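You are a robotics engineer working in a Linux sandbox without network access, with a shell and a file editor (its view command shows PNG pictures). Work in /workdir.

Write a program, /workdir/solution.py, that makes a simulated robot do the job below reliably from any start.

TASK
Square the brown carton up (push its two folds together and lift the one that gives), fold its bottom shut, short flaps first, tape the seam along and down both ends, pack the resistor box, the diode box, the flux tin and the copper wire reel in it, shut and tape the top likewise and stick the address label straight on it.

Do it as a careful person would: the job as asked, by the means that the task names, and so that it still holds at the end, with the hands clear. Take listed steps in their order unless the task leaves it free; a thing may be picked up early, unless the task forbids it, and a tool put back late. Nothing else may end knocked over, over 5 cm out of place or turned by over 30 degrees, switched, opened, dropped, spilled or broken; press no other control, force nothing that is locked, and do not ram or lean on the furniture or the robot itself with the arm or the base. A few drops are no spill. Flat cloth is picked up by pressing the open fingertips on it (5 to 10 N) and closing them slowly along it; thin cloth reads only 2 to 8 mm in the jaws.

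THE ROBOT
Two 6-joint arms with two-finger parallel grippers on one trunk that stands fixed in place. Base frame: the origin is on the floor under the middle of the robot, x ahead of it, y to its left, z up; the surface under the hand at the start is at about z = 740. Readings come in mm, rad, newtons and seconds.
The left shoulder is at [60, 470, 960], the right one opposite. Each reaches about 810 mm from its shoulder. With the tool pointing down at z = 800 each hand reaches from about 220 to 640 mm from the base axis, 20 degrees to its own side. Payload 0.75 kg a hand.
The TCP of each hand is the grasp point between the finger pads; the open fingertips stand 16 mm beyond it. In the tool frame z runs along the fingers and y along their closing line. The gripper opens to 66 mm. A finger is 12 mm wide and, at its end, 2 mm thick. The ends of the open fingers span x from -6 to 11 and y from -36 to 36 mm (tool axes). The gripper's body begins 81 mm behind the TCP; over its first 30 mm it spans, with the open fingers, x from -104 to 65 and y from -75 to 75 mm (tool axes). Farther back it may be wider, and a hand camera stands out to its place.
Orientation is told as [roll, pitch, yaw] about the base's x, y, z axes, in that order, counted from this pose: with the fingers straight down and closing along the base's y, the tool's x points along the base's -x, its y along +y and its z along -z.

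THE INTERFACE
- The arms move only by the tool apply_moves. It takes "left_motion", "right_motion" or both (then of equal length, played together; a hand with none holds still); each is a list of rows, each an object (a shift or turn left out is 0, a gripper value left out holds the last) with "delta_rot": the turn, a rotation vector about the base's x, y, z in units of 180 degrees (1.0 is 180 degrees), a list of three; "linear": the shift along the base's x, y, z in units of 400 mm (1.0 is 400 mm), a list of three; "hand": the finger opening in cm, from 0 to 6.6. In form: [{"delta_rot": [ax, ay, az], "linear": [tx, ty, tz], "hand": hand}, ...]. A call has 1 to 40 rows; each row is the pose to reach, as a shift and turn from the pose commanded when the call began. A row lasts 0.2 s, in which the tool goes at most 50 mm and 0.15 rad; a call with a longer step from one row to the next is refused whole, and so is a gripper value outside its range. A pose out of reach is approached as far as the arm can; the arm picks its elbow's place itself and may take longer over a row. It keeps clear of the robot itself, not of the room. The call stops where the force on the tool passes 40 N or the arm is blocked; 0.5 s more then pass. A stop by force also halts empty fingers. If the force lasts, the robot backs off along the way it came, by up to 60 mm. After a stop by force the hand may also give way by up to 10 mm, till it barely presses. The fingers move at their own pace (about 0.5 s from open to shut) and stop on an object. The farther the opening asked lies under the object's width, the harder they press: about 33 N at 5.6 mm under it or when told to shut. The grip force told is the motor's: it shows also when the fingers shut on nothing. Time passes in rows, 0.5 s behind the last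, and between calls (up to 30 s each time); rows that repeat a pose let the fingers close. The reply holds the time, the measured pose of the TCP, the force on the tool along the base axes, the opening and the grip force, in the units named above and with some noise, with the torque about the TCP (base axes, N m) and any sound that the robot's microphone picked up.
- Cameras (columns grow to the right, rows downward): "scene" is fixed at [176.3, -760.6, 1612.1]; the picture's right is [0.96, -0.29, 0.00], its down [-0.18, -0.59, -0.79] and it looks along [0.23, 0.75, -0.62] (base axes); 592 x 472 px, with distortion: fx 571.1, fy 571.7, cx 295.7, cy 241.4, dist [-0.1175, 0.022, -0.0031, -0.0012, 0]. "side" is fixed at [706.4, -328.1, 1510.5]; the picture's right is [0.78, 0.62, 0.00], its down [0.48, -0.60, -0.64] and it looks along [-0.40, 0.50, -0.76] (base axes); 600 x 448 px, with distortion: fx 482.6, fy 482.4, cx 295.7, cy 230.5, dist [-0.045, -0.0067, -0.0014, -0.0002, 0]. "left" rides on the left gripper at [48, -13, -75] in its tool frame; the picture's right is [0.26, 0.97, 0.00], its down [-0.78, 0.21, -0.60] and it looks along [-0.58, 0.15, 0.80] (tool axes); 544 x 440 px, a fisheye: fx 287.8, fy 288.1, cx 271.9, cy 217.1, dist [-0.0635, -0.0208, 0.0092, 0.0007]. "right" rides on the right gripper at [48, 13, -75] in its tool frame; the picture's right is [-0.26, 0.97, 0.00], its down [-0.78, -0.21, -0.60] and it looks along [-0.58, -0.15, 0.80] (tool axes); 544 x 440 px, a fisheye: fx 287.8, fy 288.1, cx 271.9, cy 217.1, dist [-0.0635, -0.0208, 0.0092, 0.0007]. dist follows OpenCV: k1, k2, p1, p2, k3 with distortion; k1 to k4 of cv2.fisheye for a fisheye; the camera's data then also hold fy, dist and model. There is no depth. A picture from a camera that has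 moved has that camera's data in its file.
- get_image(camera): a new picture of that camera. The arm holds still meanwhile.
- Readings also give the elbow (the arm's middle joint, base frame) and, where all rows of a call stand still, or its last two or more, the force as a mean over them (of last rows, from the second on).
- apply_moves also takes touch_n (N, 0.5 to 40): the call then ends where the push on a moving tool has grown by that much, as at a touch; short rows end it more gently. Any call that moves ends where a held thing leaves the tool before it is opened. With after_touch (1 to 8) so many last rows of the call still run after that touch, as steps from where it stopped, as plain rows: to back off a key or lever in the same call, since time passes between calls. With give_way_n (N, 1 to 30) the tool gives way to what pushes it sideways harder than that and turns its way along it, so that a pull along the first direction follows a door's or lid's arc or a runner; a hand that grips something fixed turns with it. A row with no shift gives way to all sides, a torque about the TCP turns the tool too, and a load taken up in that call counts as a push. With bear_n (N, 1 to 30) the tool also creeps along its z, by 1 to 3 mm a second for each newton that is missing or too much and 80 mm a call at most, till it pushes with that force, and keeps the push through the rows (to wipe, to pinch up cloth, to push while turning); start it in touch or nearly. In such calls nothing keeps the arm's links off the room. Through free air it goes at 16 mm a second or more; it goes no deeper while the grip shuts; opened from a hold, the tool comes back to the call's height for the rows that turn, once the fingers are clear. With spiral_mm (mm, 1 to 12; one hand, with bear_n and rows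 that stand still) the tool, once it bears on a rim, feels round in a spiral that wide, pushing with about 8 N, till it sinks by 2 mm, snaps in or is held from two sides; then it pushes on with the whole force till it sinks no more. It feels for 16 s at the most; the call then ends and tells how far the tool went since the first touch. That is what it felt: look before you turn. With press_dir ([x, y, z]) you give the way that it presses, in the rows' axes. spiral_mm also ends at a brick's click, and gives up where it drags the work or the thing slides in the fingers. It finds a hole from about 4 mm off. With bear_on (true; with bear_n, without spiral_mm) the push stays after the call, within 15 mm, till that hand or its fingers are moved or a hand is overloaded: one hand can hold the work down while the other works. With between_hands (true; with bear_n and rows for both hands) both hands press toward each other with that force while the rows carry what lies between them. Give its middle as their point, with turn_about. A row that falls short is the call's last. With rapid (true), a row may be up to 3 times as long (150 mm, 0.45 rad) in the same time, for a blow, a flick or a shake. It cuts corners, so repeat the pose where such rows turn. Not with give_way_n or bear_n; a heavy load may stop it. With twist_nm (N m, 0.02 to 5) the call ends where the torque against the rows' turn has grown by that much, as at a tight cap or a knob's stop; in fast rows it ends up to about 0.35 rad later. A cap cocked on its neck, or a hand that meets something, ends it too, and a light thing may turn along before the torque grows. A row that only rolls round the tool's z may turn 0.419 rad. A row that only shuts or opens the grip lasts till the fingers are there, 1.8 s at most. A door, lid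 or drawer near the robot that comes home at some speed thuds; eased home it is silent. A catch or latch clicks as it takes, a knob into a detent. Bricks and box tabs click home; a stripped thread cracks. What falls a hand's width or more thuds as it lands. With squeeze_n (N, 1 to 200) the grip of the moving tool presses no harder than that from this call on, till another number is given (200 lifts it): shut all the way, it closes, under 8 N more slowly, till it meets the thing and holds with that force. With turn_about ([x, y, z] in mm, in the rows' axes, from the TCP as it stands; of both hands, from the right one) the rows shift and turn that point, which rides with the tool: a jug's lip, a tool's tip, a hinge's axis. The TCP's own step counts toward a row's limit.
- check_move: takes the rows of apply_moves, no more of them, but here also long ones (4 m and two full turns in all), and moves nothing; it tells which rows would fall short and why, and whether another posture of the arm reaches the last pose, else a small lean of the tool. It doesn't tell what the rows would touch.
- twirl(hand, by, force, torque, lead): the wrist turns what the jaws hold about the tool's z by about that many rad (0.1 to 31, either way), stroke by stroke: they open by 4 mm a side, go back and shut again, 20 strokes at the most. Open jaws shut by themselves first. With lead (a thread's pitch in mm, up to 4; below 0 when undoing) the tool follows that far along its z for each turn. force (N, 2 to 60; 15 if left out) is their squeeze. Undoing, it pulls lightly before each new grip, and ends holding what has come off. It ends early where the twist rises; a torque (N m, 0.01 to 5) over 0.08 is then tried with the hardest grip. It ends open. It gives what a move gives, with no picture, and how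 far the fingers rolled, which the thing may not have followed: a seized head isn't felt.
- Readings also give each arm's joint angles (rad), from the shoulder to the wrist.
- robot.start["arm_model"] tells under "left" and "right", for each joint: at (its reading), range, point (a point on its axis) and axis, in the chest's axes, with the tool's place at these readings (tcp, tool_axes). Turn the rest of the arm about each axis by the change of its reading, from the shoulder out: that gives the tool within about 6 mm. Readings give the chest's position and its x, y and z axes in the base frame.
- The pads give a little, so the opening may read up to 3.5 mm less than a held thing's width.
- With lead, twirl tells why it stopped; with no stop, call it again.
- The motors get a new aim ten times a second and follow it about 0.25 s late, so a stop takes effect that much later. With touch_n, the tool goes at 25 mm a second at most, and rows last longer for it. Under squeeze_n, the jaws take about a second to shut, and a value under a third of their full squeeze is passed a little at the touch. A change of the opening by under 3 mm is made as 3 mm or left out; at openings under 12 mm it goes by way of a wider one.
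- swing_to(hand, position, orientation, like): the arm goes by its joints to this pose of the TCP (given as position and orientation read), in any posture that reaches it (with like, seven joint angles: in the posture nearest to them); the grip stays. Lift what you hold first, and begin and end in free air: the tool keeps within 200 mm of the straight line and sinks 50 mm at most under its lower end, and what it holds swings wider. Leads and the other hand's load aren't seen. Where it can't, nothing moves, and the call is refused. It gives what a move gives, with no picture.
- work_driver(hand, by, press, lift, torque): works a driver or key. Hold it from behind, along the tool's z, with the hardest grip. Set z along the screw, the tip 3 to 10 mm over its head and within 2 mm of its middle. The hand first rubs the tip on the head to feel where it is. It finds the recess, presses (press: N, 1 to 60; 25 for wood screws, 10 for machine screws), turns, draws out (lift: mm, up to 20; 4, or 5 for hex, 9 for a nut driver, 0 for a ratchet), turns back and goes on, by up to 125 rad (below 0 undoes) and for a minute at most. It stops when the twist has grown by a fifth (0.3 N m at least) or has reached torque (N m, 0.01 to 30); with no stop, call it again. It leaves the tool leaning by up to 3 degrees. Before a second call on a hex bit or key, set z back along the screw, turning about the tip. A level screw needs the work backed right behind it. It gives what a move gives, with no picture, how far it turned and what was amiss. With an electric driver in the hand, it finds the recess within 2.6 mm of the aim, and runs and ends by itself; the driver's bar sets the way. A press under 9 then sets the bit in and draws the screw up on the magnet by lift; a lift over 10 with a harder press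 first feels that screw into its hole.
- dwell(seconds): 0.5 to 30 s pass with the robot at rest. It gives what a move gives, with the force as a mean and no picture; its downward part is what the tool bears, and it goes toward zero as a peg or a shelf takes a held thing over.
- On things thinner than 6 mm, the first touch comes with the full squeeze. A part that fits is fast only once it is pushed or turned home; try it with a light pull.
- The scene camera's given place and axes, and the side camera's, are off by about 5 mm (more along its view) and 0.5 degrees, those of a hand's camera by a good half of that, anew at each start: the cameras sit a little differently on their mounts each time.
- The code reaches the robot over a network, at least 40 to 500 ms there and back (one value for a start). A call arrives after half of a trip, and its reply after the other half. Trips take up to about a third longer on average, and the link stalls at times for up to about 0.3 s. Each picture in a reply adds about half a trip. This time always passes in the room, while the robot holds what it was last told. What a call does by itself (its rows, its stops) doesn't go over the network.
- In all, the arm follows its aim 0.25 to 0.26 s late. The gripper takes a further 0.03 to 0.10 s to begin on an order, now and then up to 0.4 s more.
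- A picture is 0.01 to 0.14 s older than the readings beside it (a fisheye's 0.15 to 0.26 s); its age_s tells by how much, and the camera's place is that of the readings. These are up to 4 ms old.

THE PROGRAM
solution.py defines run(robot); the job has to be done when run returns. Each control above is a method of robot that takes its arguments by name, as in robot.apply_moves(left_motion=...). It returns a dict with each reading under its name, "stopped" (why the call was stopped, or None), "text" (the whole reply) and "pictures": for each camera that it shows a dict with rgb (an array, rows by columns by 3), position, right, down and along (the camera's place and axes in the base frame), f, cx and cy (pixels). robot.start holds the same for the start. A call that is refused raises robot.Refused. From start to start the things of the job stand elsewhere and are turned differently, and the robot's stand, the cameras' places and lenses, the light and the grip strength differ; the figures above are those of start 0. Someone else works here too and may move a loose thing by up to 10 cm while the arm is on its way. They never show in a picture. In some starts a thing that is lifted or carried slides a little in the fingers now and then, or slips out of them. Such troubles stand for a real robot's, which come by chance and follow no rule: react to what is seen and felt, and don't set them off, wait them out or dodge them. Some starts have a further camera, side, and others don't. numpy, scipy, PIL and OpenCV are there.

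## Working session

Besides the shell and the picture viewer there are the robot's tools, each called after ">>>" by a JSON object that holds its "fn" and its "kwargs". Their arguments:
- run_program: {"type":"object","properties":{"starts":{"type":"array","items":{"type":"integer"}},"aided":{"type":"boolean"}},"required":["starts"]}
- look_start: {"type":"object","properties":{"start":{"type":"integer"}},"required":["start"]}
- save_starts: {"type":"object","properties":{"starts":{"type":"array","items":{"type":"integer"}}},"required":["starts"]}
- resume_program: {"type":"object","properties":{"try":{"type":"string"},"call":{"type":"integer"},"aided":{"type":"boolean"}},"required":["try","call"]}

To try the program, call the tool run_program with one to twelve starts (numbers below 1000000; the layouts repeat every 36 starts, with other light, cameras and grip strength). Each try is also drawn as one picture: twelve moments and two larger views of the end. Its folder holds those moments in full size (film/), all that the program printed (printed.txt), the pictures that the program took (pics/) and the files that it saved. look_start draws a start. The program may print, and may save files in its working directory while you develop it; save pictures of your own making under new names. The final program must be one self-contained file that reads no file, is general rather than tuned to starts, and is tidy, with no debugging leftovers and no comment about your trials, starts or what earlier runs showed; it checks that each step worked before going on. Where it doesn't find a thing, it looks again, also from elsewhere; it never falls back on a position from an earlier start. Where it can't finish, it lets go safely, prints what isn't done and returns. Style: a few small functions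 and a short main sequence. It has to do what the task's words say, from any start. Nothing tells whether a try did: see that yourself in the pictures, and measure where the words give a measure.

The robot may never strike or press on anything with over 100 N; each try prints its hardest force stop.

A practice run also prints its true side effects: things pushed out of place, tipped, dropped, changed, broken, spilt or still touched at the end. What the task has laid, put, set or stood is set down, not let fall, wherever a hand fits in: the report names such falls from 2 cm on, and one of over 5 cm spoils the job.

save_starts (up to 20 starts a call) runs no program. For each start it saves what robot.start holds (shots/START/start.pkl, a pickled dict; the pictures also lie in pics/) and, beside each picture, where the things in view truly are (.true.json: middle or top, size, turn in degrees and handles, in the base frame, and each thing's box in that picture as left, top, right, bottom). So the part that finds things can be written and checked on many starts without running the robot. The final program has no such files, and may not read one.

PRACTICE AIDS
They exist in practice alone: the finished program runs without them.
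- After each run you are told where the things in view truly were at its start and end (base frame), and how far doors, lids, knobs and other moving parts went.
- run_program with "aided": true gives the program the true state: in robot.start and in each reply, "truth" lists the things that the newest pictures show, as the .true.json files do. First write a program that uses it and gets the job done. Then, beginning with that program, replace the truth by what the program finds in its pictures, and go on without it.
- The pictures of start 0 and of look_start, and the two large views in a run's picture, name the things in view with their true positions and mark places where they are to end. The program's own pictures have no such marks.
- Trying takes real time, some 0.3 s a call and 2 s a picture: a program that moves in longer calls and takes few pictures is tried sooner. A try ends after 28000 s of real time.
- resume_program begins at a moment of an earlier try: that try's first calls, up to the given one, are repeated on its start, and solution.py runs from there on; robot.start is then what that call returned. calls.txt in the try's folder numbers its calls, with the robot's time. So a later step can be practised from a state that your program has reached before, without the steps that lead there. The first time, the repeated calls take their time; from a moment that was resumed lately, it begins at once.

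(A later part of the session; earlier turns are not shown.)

```bash
cd /workdir; sed -n 1,420p src/p4_steps.py
```

```text
# ---------------------------------------------------------------- steps that check themselves

def require(condition, complaint):
    if not condition:
        raise Setback(complaint)


def withdraw(g):
    """Put back the tape gun or a good if one is held, let go of all else and lift both hands clear."""
    for act in (put_gun_back, put_good_back, release, release):
        try:
            act(g)
        except Setback as why:
            print(f'while letting go: {why}')


def release(g):
    g.carton, g.survey = g.carton and g.carton.shifted(), None
    g.holding.clear()
    for arm in g.arms.values():
        arm.anchor()
        arm.weight = 0
        if arm.gauge()(arm.q) < 10:
            arm.grip(min(OPEN, arm.width() + 15))
            p, R = arm.goal
            arm.go((p - 35 * R[:, 2] + 5 * Z, R), (p - 50 * R[:, 2] + 60 * Z, R), mm=10)


def step(name, tries=3):
    """Make a function a step of the job, which is begun afresh after a setback."""
    def decorate(act):
        def attempt(g, *arguments):
            for _ in range(tries):
                try:
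                    return act(g, *arguments)
                except Setback as why:
                    print(f'{name.format(*arguments)}: {why}')
                    withdraw(g)
            raise Unfinished(name.format(*arguments))
        return attempt
    return decorate


@step('calibrate the arms')
def calibrate(g):
    views = []
    for hand, poses in CALIBRATION.items():
        for pose in poses:
            g.travel({hand: (vec(*pose[:3]), aim(*pose[3:]))}, OPEN)
            views.append(photograph(g.arms[hand]))
    errors, share = fit_errors(views)
    require(share > 0.25, 'the pictures do not agree')
    for arm, error in zip(g.arms.values(), errors):
        own = [view for view in views if view.hand == arm.hand]
        arm.offsets, arm.mount = np.split(error, 2)
        arm.blind = blind_spots(own)
        arm.table = table_colour(own, arm.blind)
        arm.anchor()


# ---------------------------------------------------------------- the goods

def grasp(good, heading, tilt):
    """The pose that takes a good from above, across its width, toward its far end."""
    length, width, height = good.shape['size']
    ahead = turn(Z, heading) @ ((length - width) / 3 + 5, 0, height / 2 - 14)
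    return at(good.p + ahead, aim(heading, tilt))


def behind(pose):
    """Where the hand looks at what it is to take with this pose."""
    return pose[0] - 110 * pose[1][:, 2] + 10 * Z, pose[1]


def fixtures(g):
    """The label, with the space under it, and its feeder."""
    return [block_of(g.label.shifted(x, 0, -38, size=size)) for x, size in ((0, (114, 76, 76)), (26, (120, 118, 76)))]


def obstacles(g, name):
    return [block_of(g.known[other]) for other in g.known if other != name] + fixtures(g) + g.blocks


def best_grasp(hand, good, blocks):
    """The clearance and the heading and tilt of the grasp that has the most room."""
    length, width, _ = good.shape['size']

    def room(heading, tilt):
        pose = grasp(good, heading, tilt)
        reach = min(leeway(inverse(hand, near)) for near in (pose, raised(pose, 110), behind(pose)))
        return min(clearance(hand_balls(pose, min(OPEN, width + 18)), blocks), 12, 400 * reach - 24)

    headings = good.yaw + np.arange(0, 360, 180 if length > width else 15)
    ways = [(room(*way), *way) for way in itertools.product(headings, (12, 20, 28, 36))]
    return max(ways, key=lambda way: way[0] - abs(way[2] - 20) / 8)


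def slide(arm, start, end, force):
    """Press the fingertips on a thing and slide it over the table."""
    way = end[0] - start[0]
    arm.rig.travel({arm.hand: raised(start, 105)}, 20)
    arm.go(raised(start, 20), exact=True)
    arm.go(start, push=-force * Z, mm=5, hold=1)
    arm.go(end, push=force * (0.4 * way / max(norm(way), 20) - Z), mm=8, rad=0.04, hold=1)
    arm.shift(z=100, push=(0, 0, 0))


def draw_out(g, name):
    """Slide a good away from the label if the open fingers would brush that."""
    good, label = g.known[name], g.label
    if max(best_grasp(hand, good, fixtures(g))[0] for hand in HANDS) < 0:
        top = good.point(0, 0, good.shape['size'][2] / 2 - 2)
        hand, R = max(((hand, aim(label.yaw - 45 * SIDE[hand], 14)) for hand in HANDS),
                      key=lambda way: leeway(inverse(way[0], at(top, way[1]))))
        slide(g.arms[hand], at(top, R), at(top - 35 * label.R[:, 0], R), 6)
        g.survey = None
        find_good(g, name)


def pick(g, arm, name):
    """Lift a good, after a last look from just above it."""
    for _ in range(3):
        before = g.known[name]
        _, heading, tilt = best_grasp(arm.hand, before, obstacles(g, name))
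        g.travel({arm.hand: behind(grasp(before, heading, tilt))}, OPEN)
        good = find_good(g, name, arm)
        swung = (good.yaw - before.yaw + 90) % 180 - 90
        if norm(good.p - before.p) < 15 and abs(swung) < 12:
            break
    else:
        raise Setback('it does not stay in its place')
    pose, width = grasp(good, heading + swung, tilt), good.shape['size'][1]
    g.survey = None
    arm.go(raised(pose, 80), raised(pose, 40), width=min(OPEN, width + 18), exact=True)
    arm.go(pose, mm=12, exact=True)
    arm.grip(0)
    require(abs(arm.width() - width) < 6, 'it is not in the fingers')
    g.taken = arm, pose
    arm.go(raised(pose, 110))


def set_down(arm, pose, above):
    arm.travel(raised(pose, above))
    arm.go(raised(pose, 45), exact=True)
    arm.go(raised(pose, 1), mm=8, hold=1)
    arm.rig.taken = None
    arm.grip(min(OPEN, arm.width() + 11), hold=3)
    arm.go(raised(pose, 40), mm=10)
    arm.go(raised(pose, above))


def put_good_back(g):
    if g.taken:
        (arm, pose), g.taken = g.taken, None
        if arm.width() > 20:
            arm.shift(z=max(1, 950 - arm.tip()[2]))
            set_down(arm, pose, 110)


def flat_spot(g):
    """Where the flat carton is opened: as far left as the tape gun leaves room for a finger."""
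    return Place((368, min(g.gun.p[1] - 280, 288), 745), 0)


def in_the_way(g, points):
    """Whether any point lies under the flat carton, the finger at its right fold or the standing carton."""
    x, y = (points - flat_spot(g).point(0, -185, 0))[:, :2].T
    corner = 46 + 0.3 * abs(points[:, 0] - 342)
    return np.any(((y > -12) | (abs(x) < 22) & (y > -62) | (points[:, 1] > corner)) & (x < 185))


def is_awkward(g, name):
    """Whether a good is in the way, or hard to take for the left hand, which is to pack it."""
    good = g.known[name]
    return in_the_way(g, outline(good, 0)) or best_grasp(LEFT, good, fixtures(g))[0] < 0


def parking_spot(g, hand, good, others, corner):
    """The free spot farthest to the right where a hand can put a good and the left hand can take it."""
    spots = [Place(corner + (x, y, good.p[2]), yaw, **good.shape) for x in range(30, 330, 7)
             for y in range(30, 330, 7) for yaw in (-90, -60, -120, -30, 0)]
    for spot in sorted(spots, key=lambda spot: norm(spot.p - good.p * (1, 0, 1) + 150 * Y) + abs(spot.yaw + 80) / 4):
        rim = np.vstack([outline(spot, 5), spot.p])
        if ((rim > corner).all() and not in_the_way(g, rim) and clearance(np.c_[rim, np.zeros(len(rim))], others) > 3
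                and best_grasp(LEFT, spot, fixtures(g))[0] > 5 and best_grasp(hand, spot, others)[0] > 0):
            return spot


@step('move the {} out of the way')
def park(g, name, corner):
    """Returns False if there is no room for the good as yet."""
    find_good(g, name)
    draw_out(g, name)
    good, others = g.known[name], obstacles(g, name)
    hand = max(HANDS, key=lambda hand: min(best_grasp(hand, good, others)[0], 4))
    spot = parking_spot(g, hand, good, others, corner)
    if spot is None:
        return False
    if norm(spot.p - good.p) > 8 or is_awkward(g, name):
        pick(g, g.arms[hand], name)
        set_down(g.arms[hand], grasp(spot, *best_grasp(hand, spot, others)[1:]), 110)
        require(norm(find_good(g, name).p - spot.p) < 15, 'it is not where it was put')
    return True


def clear_table(g):
    """Park the goods that are in the way, and move the others closer together if they need the room."""
    find_gun(g)
    find_carton(g)
    find_label(g)
    corner = np.min([find_good(g, name).p for name in GOODS], axis=0) * (1, 1, 0) - (40, 50, 0)
    for other in reversed(GOODS):
        waiting = [name for name in GOODS if is_awkward(g, name)]
        if all([park(g, name, corner) for name in waiting]):
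            return
        park(g, other, corner)


# ---------------------------------------------------------------- squaring up

def drag(g, flat, goal):
    """Slide the flat carton under pressing fingertips, so far off its middle that it also turns."""
    def turn_left(y):
        lever, way = flat.R @ (0, y, 0), goal.point(0, y, 0) - flat.point(0, y, 0)
        return abs(goal.yaw - flat.yaw - np.cross(lever, way)[2] / 500)

    y = min(range(-140, 141, 10), key=turn_left)
    slide(g.left, flat.pose((0, y, 3), aim(0, 0)), goal.pose((0, y, 3), aim(0, 0)), 10)
    g.carton = goal.shifted(**flat.shape)


def lay_ready(g):
    for _ in range(5):
        flat, goal = find_carton(g), flat_spot(g)
        x, y, _ = goal.local(flat.p)
        if abs(x) < 14 and abs(y) < 8 and abs(flat.yaw) < 5:
            return flat
        drag(g, flat, goal)
    raise Setback('the flat carton does not slide into place')


def fold_cage(floor, hand, y, z, tilt=30, heading=85, grip=9.5):
    """Fingertips a little apart: the rear one is on the table when the front one meets the fold's hinge."""
    if hand == LEFT:
        return floor.pose((0, y, z + 4), aim(-90, tilt - 2, -90), vec(3, -5, 16))
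    return floor.pose((0, y, z + 9.5), aim(heading, tilt, 90), vec(3, grip, 16))


def cage_folds(g, floor):
    """Feel for the table beside both folds and close in on them. Returns each hand's own floor."""
    def cages(out, left, right):
        return {hand: fold_cage(floors[hand], hand, SIDE[hand] * (185 + out), up)
                for hand, up in zip(HANDS, (left, right))}

    def feel(axis):
        for hand, pose in cages(0, 0, 0).items():
            floors[hand] = floors[hand].shifted(*(g.arms[hand].tip() - pose[0] - pose[1] @ TIP) @ floor.R * axis)

    floors = dict.fromkeys(HANDS, floor)
    g.travel(cages(15, 105, 105))
    g.go(cages(12, 20, 20), width={LEFT: 5, RIGHT: 15}, exact=True)
    g.left.push = g.right.push = -4 * Z
    g.go(cages(10, -3, -8), mm=5, hold=1)
    feel(Z)
    g.left.push, g.right.push = floor.R @ (0, -7, -2), floor.R @ (0, 7, -4)
    g.go(cages(6, -1, -3), cages(-4, -1, -3), mm=4, hold=2)
    feel(Y)
    return floors


def press_folds(g, floors, lift, shear, force, left_tilt=30):
    """Push the folds together along their diagonal, the right one lifted. Returns what is short of it."""
    diagonal = norm(vec(220 + 150 * cos(shear), 150 * sin(shear)))
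    span = np.sqrt(diagonal ** 2 - lift ** 2)
    along = floors[LEFT].R @ (0, -span, lift) * force / diagonal
    g.left.push, g.right.push = along * (1, 1, 0), -along * (1, 1, 0.5)
    g.go({LEFT: fold_cage(floors[LEFT], LEFT, span - 185, 2 * (lift > 50), left_tilt),
          RIGHT: fold_cage(floors[RIGHT], RIGHT, -185, lift)}, mm=8, hold=1)
    return (g.right.error() - g.left.error())[:3] @ floors[LEFT].R[:, 1]


def pop(g, floors):
    """Lift the right fold and push till the carton gives and stands square."""
    for lift, shear, force in ((24, 2, 4), (24, 2, 10), (24, 2, 14), (24, 2, 19), (45, 18, 10)):
        require(press_folds(g, floors, lift, shear, force) > -13, 'a finger has slipped off its fold')
    require(press_folds(g, floors, 72, 29, 6) < 7, 'neither fold gives')
    for way in ((105, 47, 4, 30), (127, 62, 3, 30), (140, 75, 3, 38), (142, 87, 3, 47)):
        press_folds(g, floors, *way)


def overfold(g, floor):
    """Lead the right fold over the top to the creases' stop and ease it back."""
    def arc(shear, up=0):
        return fold_cage(floor, RIGHT, -182 - 150 * cos(shear), 150 * sin(shear) - 13 + up,
                         np.interp(shear, (90, 135), (30, 46)), np.interp(shear, (90, 135), (85, 68)),
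                         np.interp(shear, (110, 135), (9.5, 3)))

    g.right.go(arc(90), push=(0, 2, -10), hold=1)
    p, R = g.left.goal
    g.left.go((p + (0, 30, 30), R), (p + (0, 75, 200), R), push=(0, 0, 0))
    for shear in (100, 110, 120, 128, 135, 138):
        g.right.go(arc(shear), push=(0, 3, np.interp(shear, (100, 135), (-10, -4))), mm=8)
    g.right.go(*[arc(shear, up) for shear, up in ((125, 6), (110, 9), (100, 10), (90, 12), (82, 12))],
               push=(0, 0, 0), mm=6)
    g.right.shift(-10, -30, 40)


@step('square the carton up')
def square_up(g):
    if find_carton(g).shape['shear'] > 72:
        return
    flat = lay_ready(g)
    floors = cage_folds(g, flat.shifted(z=TABLE - flat.p[2]))
    g.carton = flat.shifted(3, -50, 73, shear=83)
    pop(g, floors)
    overfold(g, floors[RIGHT])
    require(find_carton(g).shape['shear'] > 72, 'it has sprung back')


def stand_up(g, grip, slant, goal, swivel):
    """Take the upper flap that points at the robot and stand the carton up by it, at the goal."""
    box = g.carton
    jaws = turn(Z, slant) @ np.array([Y, Z, X]).T

    def pose(pitch, along, round_by, lift=15):
        middle = box.p + (goal.p - box.p) * along
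        middle[2] = TABLE + lift + (box.p[2] - TABLE) * cos(pitch) + (goal.p[2] - TABLE) * sin(pitch)
        place = Place(middle, box.yaw + (goal.yaw + swivel - box.yaw) * round_by)
        return place.pose(turn(Y, pitch) @ (grip + 6 * (1 - along) * Z),
                          turn(Y, pitch) @ jaws @ turn(X, 15 * (1 - round_by)))

    p, R = pose(0, 0, 0, 0)
    before = p - 68 * turn(Z, box.yaw + slant) @ X, R
    g.travel({LEFT: raised(before, 45)}, 60)
    g.left.go(before, exact=True)
    g.left.go((p, R), mm=12, exact=True)
    g.left.grip(0)
    require(g.left.width() > 1, 'the flap is not in the fingers')
    g.left.go(*[pose(*way) for way in ((0, 0, 0), (20, 0.15, 0), (40, 0.4, 0.05), (60, 0.7, 0.25), (75, 0.9, 0.5),
                                       (85, 1, 0.75), (90, 1, 1))], mm=15, exact=True)
    g.left.go(pose(90, 1, 1, -2), mm=5, hold=1)
    g.carton = goal


# ---------------------------------------------------------------- folding the flaps

def on_flap(box, flap, angle, off, R, radius, aside=0):
    """The tip at a radius from a flap's hinge and a distance off its outer face."""
    outward, reach, height = HINGES[flap]
    point = (outward * (reach - radius * sin(angle) + off * cos(angle)) + aside * abs(np.cross(Z, outward))
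             + Z * (height + radius * cos(angle) + off * sin(angle)))
    return box.pose(point, R)


def fold(g, station, start, end, width):
    """Push flaps from one angle to another; station(angle, off) gives the hands' poses."""
    g.travel(raised(station(start, 45), 60), width)
    g.go(station(start, 45), station(start, 25), exact=True)
    g.go(*[station(angle, 5) for angle in np.linspace(start, end, 7)], mm=8, hold=10)
    g.go(station(end - 20, 10), station(70, 10), station(45, 10), mm=8)
    g.go(raised(station(30, 35), 50))


def expect(g, **flaps):
    g.carton = g.carton.shifted(**flaps)


def clamp(g, arm):
    """Hold the standing carton by the long flap on this hand's side."""
    box = beside(find_carton(g), arm.hand)
    pose = box.pose((-30, -77, 96), aim(0, 48)) if arm is g.right else box.pose((0, 77, 96), aim(0, 0))
    arm.travel(raised(pose, 70), 50)
    arm.go(raised(pose, 45), exact=True)
    arm.go(pose, mm=12, exact=True)
    arm.grip(0)
    require(arm.width() > 1, 'the flap is not in the fingers')
    g.holding.add(arm.hand)


def unclamp(g, arm):
    arm.grip(40)
    arm.shift(z=80)
    g.holding.discard(arm.hand)


def crease(g, flap):
    """Straddle a short flap and its wall and squeeze, so that the flap stays down."""
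    box, end = g.carton, HINGES[flap][0][0]

    def pose(inward, z):
        return box.pose((end * (109.5 - inward), -22, 47 + z), aim(-90, 10))

    g.travel({LEFT: pose(12, 100)}, OPEN)
    g.left.go(pose(12, 55), exact=True)
    g.left.go(pose(8, 10), pose(3, -27), mm=10, hold=1)
    with contextlib.suppress(Setback):
        g.left.grip(10, hold=5)
    g.wait(5)
    g.left.go(pose(3, -27), width=OPEN, hold=3)
    g.left.go(pose(8, 0), pose(10, 25), mm=5)
    g.left.go(pose(10, 100))
    expect(g, **{flap: 94})


@step('stand the carton on its top flaps')
def stand_on_top(g):
    if find_carton(g).shape['lie'] == 'lying':
        stand_up(g, vec(-100, -25, 77), 15, carton_at((382, 186, 866), 32, shear=79), 90)
        g.holding.add(LEFT)
    require(find_carton(g).shape['lie'] == 'standing', 'it has slipped back')


@step('push the short bottom flaps in')
def push_shorts_singly(g):
    """The open tube would shear, so one hand holds a long flap while the other pushes."""
    if find_carton(g).shape['near'] < 42:
        if LEFT not in g.holding:
            clamp(g, g.left)
```

```bash
cd /workdir; sed -n 421,820p src/p4_steps.py
```

```text
        box = beside(g.carton, LEFT)
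        fold(g, lambda angle, off: {RIGHT: on_flap(box, 'near', angle, off, aim(20, 50), 58, 50)}, 0, 120, 0)
        g.carton = box.shifted(-4, near=60, shear=87)
        require(find_carton(g).shape['near'] > 42, 'the near one springs back')
    clamp(g, g.right)
    if LEFT in g.holding:
        unclamp(g, g.left)
    expect(g)
    if find_carton(g).shape['far'] < 42:
        box = beside(g.carton, RIGHT)
        fold(g, lambda angle, off: {LEFT: on_flap(box, 'far', angle, off, aim(-90, 20), 58, -48)}, 0, 105, 0)
        expect(g, far=55)
        require(find_carton(g).shape['far'] > 42, 'the far one springs back')
    crease(g, 'far')
    unclamp(g, g.right)


def push_shorts(g, box):
    def station(angle, off):
        radius = np.interp(angle, (0, 60, 100), (62, 58, 48))
        return {LEFT: on_flap(box, 'far', angle, off, aim(0, -10), radius),
                RIGHT: on_flap(box, 'near', angle, off, aim(28, 60), radius)}

    fold(g, station, min(box.shape['near'], box.shape['far']), 108, 0)
    expect(g, near=max(56, box.shape['near']), far=max(56, box.shape['far']))


@step('fold the short flaps', tries=4)
def fold_shorts(g):
    box = find_carton(g)
    if min(box.shape['near'], box.shape['far']) < 45:
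        push_shorts(g, box)
    for flap in ('far', 'near'):
        if find_carton(g).shape[flap] < 87:
            crease(g, flap)
    box = find_carton(g)
    require(min(box.shape['near'], box.shape['far']) > 85, 'they spring back')


@step('fold the long flaps')
def fold_longs(g):
    box = find_carton(g)

    def station(angle, off):
        radius = np.interp(angle, (0, 90), (62, 46))
        return {LEFT: on_flap(box, 'left', angle, off, aim(-90, 28), radius, -45),
                RIGHT: on_flap(box, 'right', angle, off, aim(62, 62), radius, -45)}

    fold(g, station, min(box.shape['left'], box.shape['right']), 100, 60)
    expect(g, left=47, right=47)
    box = find_carton(g)
    require(min(box.shape['left'], box.shape['right']) > 38, 'they spring back')


# ---------------------------------------------------------------- moving the carton about

def on_wall(hand, box, roll, lean, inward):
    """Both fingertips on a long wall, their line rolled in it, the tool leaning up off its normal."""
    R = turn(Y, roll) @ aim(-90 * SIDE[hand], 90 - lean)
    return box.pose((0, SIDE[hand] * (79 - inward + 5.5 * sin(lean)), 0), R, vec(3.5, 0, 16))


def squeeze(g, box, force):
    g.left.push, g.right.push = -force * box.R[:, 1], force * box.R[:, 1]


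def sidestep(box, y, yaw):
    """The carton moved square to its long walls till its middle is at y, and turned."""
    way = turn(Z, (box.yaw + yaw) / 2) @ Y
    return Place(box.p + way * (y - box.p[1]) / way[1], yaw, **box.shape)


def shove(g, box, goal):
    """Push the carton to the right by its left wall."""
    def pose(place, inward):
        return raised(on_wall(LEFT, place, 0, 50, inward), 10)

    g.travel({LEFT: raised(pose(box, -35), 90)}, OPEN)
    g.left.go(pose(box, -20), exact=True)
    g.left.go(pose(box, 0), pose(goal, 0), mm=7, hold=1)
    g.left.go(pose(goal, -25), raised(pose(goal, -40), 90), mm=15)
    g.carton = goal


def steer(g, box, goal):
    """Lead the carton between both hands."""
    def station(place, inward, up=10):
        return raised({LEFT: on_wall(LEFT, place, 15, 50, inward),
                       RIGHT: on_wall(RIGHT, place, -place.yaw, 50, inward)}, up)

    g.travel(station(box, -35, 100), OPEN)
    g.go(station(box, -20), exact=True)
    squeeze(g, box, 3)
    g.go(station(box, 1), station(goal, 1), mm=6, rad=0.04, hold=1)
    squeeze(g, box, 0)
    g.go(station(goal, -25), station(goal, -45, 110), mm=15)
    g.carton = goal


def sweep(g, box, goal, wall, side):
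    """Push the carton to one side by a wall at that y, reaching down from above."""
    def pose(place, back, z):
        R = aim(-90, -8 if side > 0 else 20)
        return place.pose((0, wall - side * back, z), R, vec(9 if side > 0 else -2, 0, 16))

    g.travel({LEFT: pose(box, 30, 150)}, OPEN)
    g.left.go(pose(box, 22, 70), exact=True)
    g.left.go(pose(box, 16, 28), pose(box, 0, 28), pose(goal, 0, 28), mm=9, hold=1)
    g.left.go(pose(goal, 22, 40), pose(goal, 30, 150), mm=15)
    g.carton = goal


def nudge(g, box, way):
    """Push the carton along its length by an end wall."""
    end = -np.sign(way)

    def pose(out, z):
        return box.pose((end * (114 + out), 0, z), aim(90 + 90 * end, 15), vec(-2, 0, 16))

    g.travel({LEFT: pose(35, 140)}, OPEN)
    g.left.go(pose(20, 60), exact=True)
    g.left.go(pose(14, 15), pose(0, 15), pose(-abs(way), 15), mm=8, hold=1)
    g.left.go(pose(25 - abs(way), 30), pose(40 - abs(way), 140), mm=15)
    g.carton = box.shifted(way)


@step('set the carton straight', tries=4)
def line_up(g):
    box = find_carton(g)
    if box.p[1] > 215:
        shove(g, box, sidestep(box, 195, box.yaw))
        box = find_carton(g)
    ahead = sidestep(box, 186, 35).p[0] - 378
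    if abs(ahead) > 11:
        nudge(g, box, -ahead * cos((box.yaw + 35) / 2))
        box = find_carton(g)
    if abs(box.p[1] - 186) > 10 or abs(box.yaw - 35) > 4:
        steer(g, box, sidestep(box, 186, 35))
        box = find_carton(g)
    require(abs(box.p[1] - 186) < 14 and abs(box.yaw - 35) < 6, 'it does not follow')


@step('tip the carton over')
def tip_over(g):
    """Pinch the carton by its long walls and roll it onto an end wall, its open top to the robot."""
    box = find_carton(g)
    if box.shape['lie'] == 'on end':
        return
    if abs(box.yaw) > 6:
        steer(g, box, sidestep(box, 200, 0))
    box = find_carton(g).shifted(-20, 0, 14)
    keys = np.array([(*box.p, box.yaw, 0), (*box.p + 20 * Z, box.yaw, 0), (410, 200, 962, 0, 10),
                     (410, 200, 962, 0, 75), (410, 200, 910, 0, 90), (410, 200, 872, 0, 90)])

    def station(key, inward, up=0):
        return {hand: on_wall(hand, Place(key[:3] + up * Z, key[3]), key[4], 5 - key[4] / 18, inward)
                for hand in HANDS}

    g.travel(station(keys[0], -30))
    g.go(station(keys[0], -12), width={LEFT: OPEN, RIGHT: 0}, hold=2, exact=True)
    squeeze(g, box, 8)
    g.go(station(keys[0], 3), mm=4, hold=2)
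    g.go(*[station(a + (b - a) * t, 3) for a, b in zip(keys, keys[1:]) for t in (1 / 3, 2 / 3, 1)],
         mm=8, rad=0.06, hold=1)
    squeeze(g, box, 0)
    g.carton = carton_at((396, 200, 854), 0, lie='on end', closed=True, shear=87)
    g.go(station(keys[-1], -15), mm=4)
    g.go(station(keys[-1], -60, 160))
    require(find_carton(g).shape['lie'] == 'on end', 'it has slipped back')


@step('stand the carton on its bottom')
def stand_on_bottom(g):
    if find_carton(g).shape['lie'] == 'on end':
        stand_up(g, vec(-96, 0, 112), 10, carton_at((385, 182, 792.5), 32, closed=True, shear=92), 0)
        unclamp(g, g.left)
    require(find_carton(g).shape['lie'] == 'standing', 'it has slipped back')


# ---------------------------------------------------------------- packing

@step('open the long flaps wide')
def splay(g):
    box = find_carton(g)

    def station(angle, off):
        return {LEFT: on_flap(box, 'left', angle, -off, aim(0, -10), 56),
                RIGHT: on_flap(box, 'right', angle, -off, aim(5, 45), 56)}

    start = max(box.shape['left'], box.shape['right'])
    g.travel(raised(station(start, 28), 70), 0)
    g.go(raised(station(start, 28), 35), exact=True)
    g.go(station(start, 25), *[station(angle, 3) for angle in np.linspace(start, -100, 11)], mm=6, hold=10)
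    g.go(station(-70, 8), station(-50, 8), raised(station(-40, 20), 70), mm=10)
    expect(g, left=-50, right=-50)
    box = find_carton(g)
    require(max(box.shape['left'], box.shape['right']) < -40, 'they spring back')


@step('move the open carton')
def haul(g, y, yaw):
    box = find_carton(g)
    side = np.sign(y - box.p[1])
    sweep(g, box, sidestep(box, y, yaw), 75 * side, side)
    require(abs(find_carton(g).p[1] - y) < 15, 'it does not follow')


# Each good's corner of the carton: toward its far end and toward its left wall.
SLOTS = dict(zip(GOODS, ((-1, -1), (1, -1), (-1, 1), (1, 1))))


@step('pack the {}')
def pack(g, name):
    length, width, height = GOODS[name]
    end, side = SLOTS[name]
    box = find_carton(g)
    draw_out(g, name)
    pick(g, g.left, name)
    tip = 34 * end, side * (76 - length / 2 + (length - width) / 3), 748 + height - 14 - box.p[2]
    set_down(g.left, box.pose(tip, turn(Y, -10 * end) @ aim(90 * side - 12 * (side > 0), 20)), 190)
    del g.known[name]
    expect(g)


def pack_all(g):
    splay(g)
    haul(g, 285, 5)
    for name in GOODS:
        find_good(g, name)
    while g.known:
        pack(g, max(g.known, key=lambda name: min(best_grasp(LEFT, g.known[name], obstacles(g, name))[0], 2)))
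    haul(g, 184, 30)


# ---------------------------------------------------------------- taping

def hold_down(g, box):
    """Press both long flaps shut with the right hand's open fingertips."""
    pose = box.pose((-20, 0, 55), aim(25, 45), vec(7, 0, 16))
    g.travel({RIGHT: raised(pose, 80)}, 65)
    g.right.go(raised(pose, 55), exact=True)
    g.right.go(raised(pose, 2), mm=8)
    g.right.go(raised(pose, -3), push=(0, 0, -14), hold=3)
    g.holding.add(RIGHT)
    expect(g, left=90, right=90)


def take_gun(g):
    """Grip the handle, raise the gun on its nose and let it swing in the jaws till it hangs down."""
    gun, arm = find_gun(g), g.left
    g.gun_home = g.gun_home or gun
    g.travel({LEFT: gun.pose((-88, -39, 160), aim(0, 0))}, 45)
    arm.go(gun.pose((-88, -19, 21), aim(0, 0)), exact=True)
    arm.go(gun.pose((-88, -19, -8), aim(0, 0)), mm=10, exact=True)
    arm.grip(0)
    require(17 < arm.width() < 27, 'the handle is not in the fingers')
    arm.weight = 3
    arm.go(*[gun.pose(vec(138, -19, -29) + turn(Y, angle) @ (-226, 0, 37), aim(0, np.interp(angle, (10, 50), (0, 20))),
                      np.zeros(3)) for angle in (10, 20, 30, 40, 50, 60, 68)], mm=15)
    arm.weight, g.grip = 4.5, hanging(88)
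    arm.go((vec(480, 500, 1100), aim(-15, 20)), (vec(440, 400, 1190), aim(-55, 35)), mm=20)
    tilt = 56
    for _ in range(4):
        arm.go((vec(440, 400, 1200), aim(-55, tilt)), mm=20, hold=2)
        arm.go((vec(470, 380, 1190), aim(-63, tilt - 24)), mm=20, exact=True)
        angle = find_gun_in_hand(g)[0]
        if angle > 117:
            return
        tilt += min(122 - angle, 12)
    raise Setback('the tape gun does not swing round')


def put_gun_back(g):
    """Set the gun on its nose and lay it down where it was first taken from."""
    arm, home = g.left, g.gun_home
    if g.grip is None or arm.width() < 15:
        g.grip = None
        return
    angle, roller = g.grip
    reach = gun_axes(angle).T @ (roller - TIP)

    def pose(slope, up=0):
        tip = vec(160, -51, up - 29) + turn(Y, slope) @ (vec(-11, 0, 29) - reach)
        return home.pose(np.maximum(tip, (-200, -200, -20)), aim(0, (angle - 78) * (slope / 78) ** 1.5))

    arm.shift(z=max(1, 1000 - arm.tip(roller)[2]), push=(0, 0, 0))
    arm.go((vec(440, 400, 1190), aim(-45, angle - 87)), pose(78, 100), pose(78, 25), mm=20, exact=True)
    arm.weight = 1
    arm.go(*[pose(slope) for slope in (78, 65, 50, 35, 20, 10, 0)], mm=8, hold=1)
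    arm.weight, g.grip = 0, None
    arm.grip(45)
    arm.shift(0, -10, 150)


def roll_tape(g, box):
    """One pass: up the far wall, along the seam and down the near wall, then cut."""
    arm, top = g.left, box.shifted(z=55)

    def pose(x, z, lean, y=0):
        """The roller's place from the middle of the top, and the gun's lean."""
        angle, roller = g.grip
        return top.pose((x, y, z), turn(Y, lean) @ np.array([-Z, X, -Y]).T @ gun_axes(angle).T, roller)

    def roll(*points, **options):
        g.sounds = ''
        arm.go(*[pose(*point) for point in points], **options)
        return g.sounds.count('rip')

    arm.lever = g.grip[1]
    roll((145, 20, 17, 100), (140, -35, 17, 45), (135, -45, 17), mm=20, exact=True)
    find_gun_in_hand(g)
    laid = roll((85, -45, 17), mm=5, hold=2)
    laid += roll((85, 0, 17), (85, 20, 17), (80, 22, 17), (68, 16, 17), mm=3.5, hold=1)
    laid += roll((68, 11, 15), push=(0, 0, -9), mm=4, hold=3)
    laid += roll((35, 11, 10), mm=5, hold=1)
    require(laid >= 4, 'the tape does not catch')
    side = top.pose((-20, -60, 0), aim(55, 48))
    g.right.shift(z=25, push=(0, 0, 0))
    g.right.go(raised(side, 25), width=20, exact=True)
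    g.right.go(raised(side, 2), mm=6)
    g.right.go(raised(side, -3), push=(0, 0, -16), hold=3)
    roll((-40, 11, -5), (-112, 11, -18), mm=5, hold=1)
    roll((-122, 16, -30), (-138, 8, -56), push=(0, 0, 0), mm=5, hold=1)
    roll((-138, -3, -56), exact=True)
    find_gun_in_hand(g)
    roll((-100, -3, -56), mm=4, hold=2)
    roll((-100, -48, -56), mm=4, hold=2)
    roll((-105, -48, -38), mm=4, rad=0.04, hold=2)
    roll((-150, -45, -38), mm=5, hold=1)
    roll((-165, 45, -35), mm=8, hold=1)
    arm.lever = TIP


@step('tape the seam')
def tape(g):
    line_up(g)
    hold_down(g, g.carton)
    box = find_carton(g)
    take_gun(g)
    roll_tape(g, box)
    g.right.shift(0, -30, 60, push=(0, 0, 0))
    g.holding.clear()
    g.right.travel(REST[RIGHT])
    put_gun_back(g)
    expect(g)
    require(not len(untaped(g)), 'the tape does not cover the seam and both ends')


def shut(g):
    fold_shorts(g)
    fold_longs(g)
    tape(g)


# ---------------------------------------------------------------- the label

def label_pose(label, x=0, y=0, z=0):
    """The right hand's flat pinch on the free end of a label."""
    return label.pose((x - 42, y - 15, z), turn(Y, 20) @ aim(50, 90, -90))


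def take_label(g):
    g.survey = None
    label, arm = find_label(g), g.right
    g.travel({})
    arm.swing(label_pose(label, -45, -45, 120), -1)
    arm.go(label_pose(label, -35, -40, 15), width=24, exact=True)
    arm.go(label_pose(label, -20, -24, 3), mm=6, exact=True)
    arm.go(label_pose(label), mm=5, exact=True)
    arm.grip(0)
    arm.go(*[label_pose(label, x, 0, z) for x, z in ((-5, 8), (-12, 25), (-25, 50), (-40, 90), (-40, 130))], mm=6)
    g.holding.add(RIGHT)


def lay_label(g, spot):
    def finger(x, z):
        return spot.pose((x, 0, z), aim(-80, 10))

    g.right.go(label_pose(spot, 12, 0, 100), label_pose(spot, 12, 0, 70), exact=True)
    g.right.go(*[label_pose(spot, x, 0, z) for x, z in ((12, 55), (8, 40), (4, 25), (1, 12), (0, 8))], mm=4, hold=1)
    g.left.travel(finger(25, 100), 40)
    g.left.go(finger(25, 25), exact=True)
    g.left.go(finger(25, -2), push=(0, 0, -8), mm=5, hold=3)
    g.right.grip(12)
    g.right.go(label_pose(spot, -25, -30, 8), mm=4)
    g.right.go(label_pose(spot, -60, -90, 60), label_pose(spot, -60, -120, 140))
    g.holding.clear()
    g.left.go(finger(25, 15), finger(-35, 15), push=(0, 0, 0))
    g.left.go(finger(-35, -2), push=(0, 0, -8), mm=5, hold=3)
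    g.left.go(finger(-35, 100), push=(0, 0, 0))
    g.right.swing(REST[RIGHT], 1)


@step('stick the label on')
def stick_label(g):
    box = find_carton(g)
    take_label(g)
    lay_label(g, box.shifted(0, -32, 54))
```

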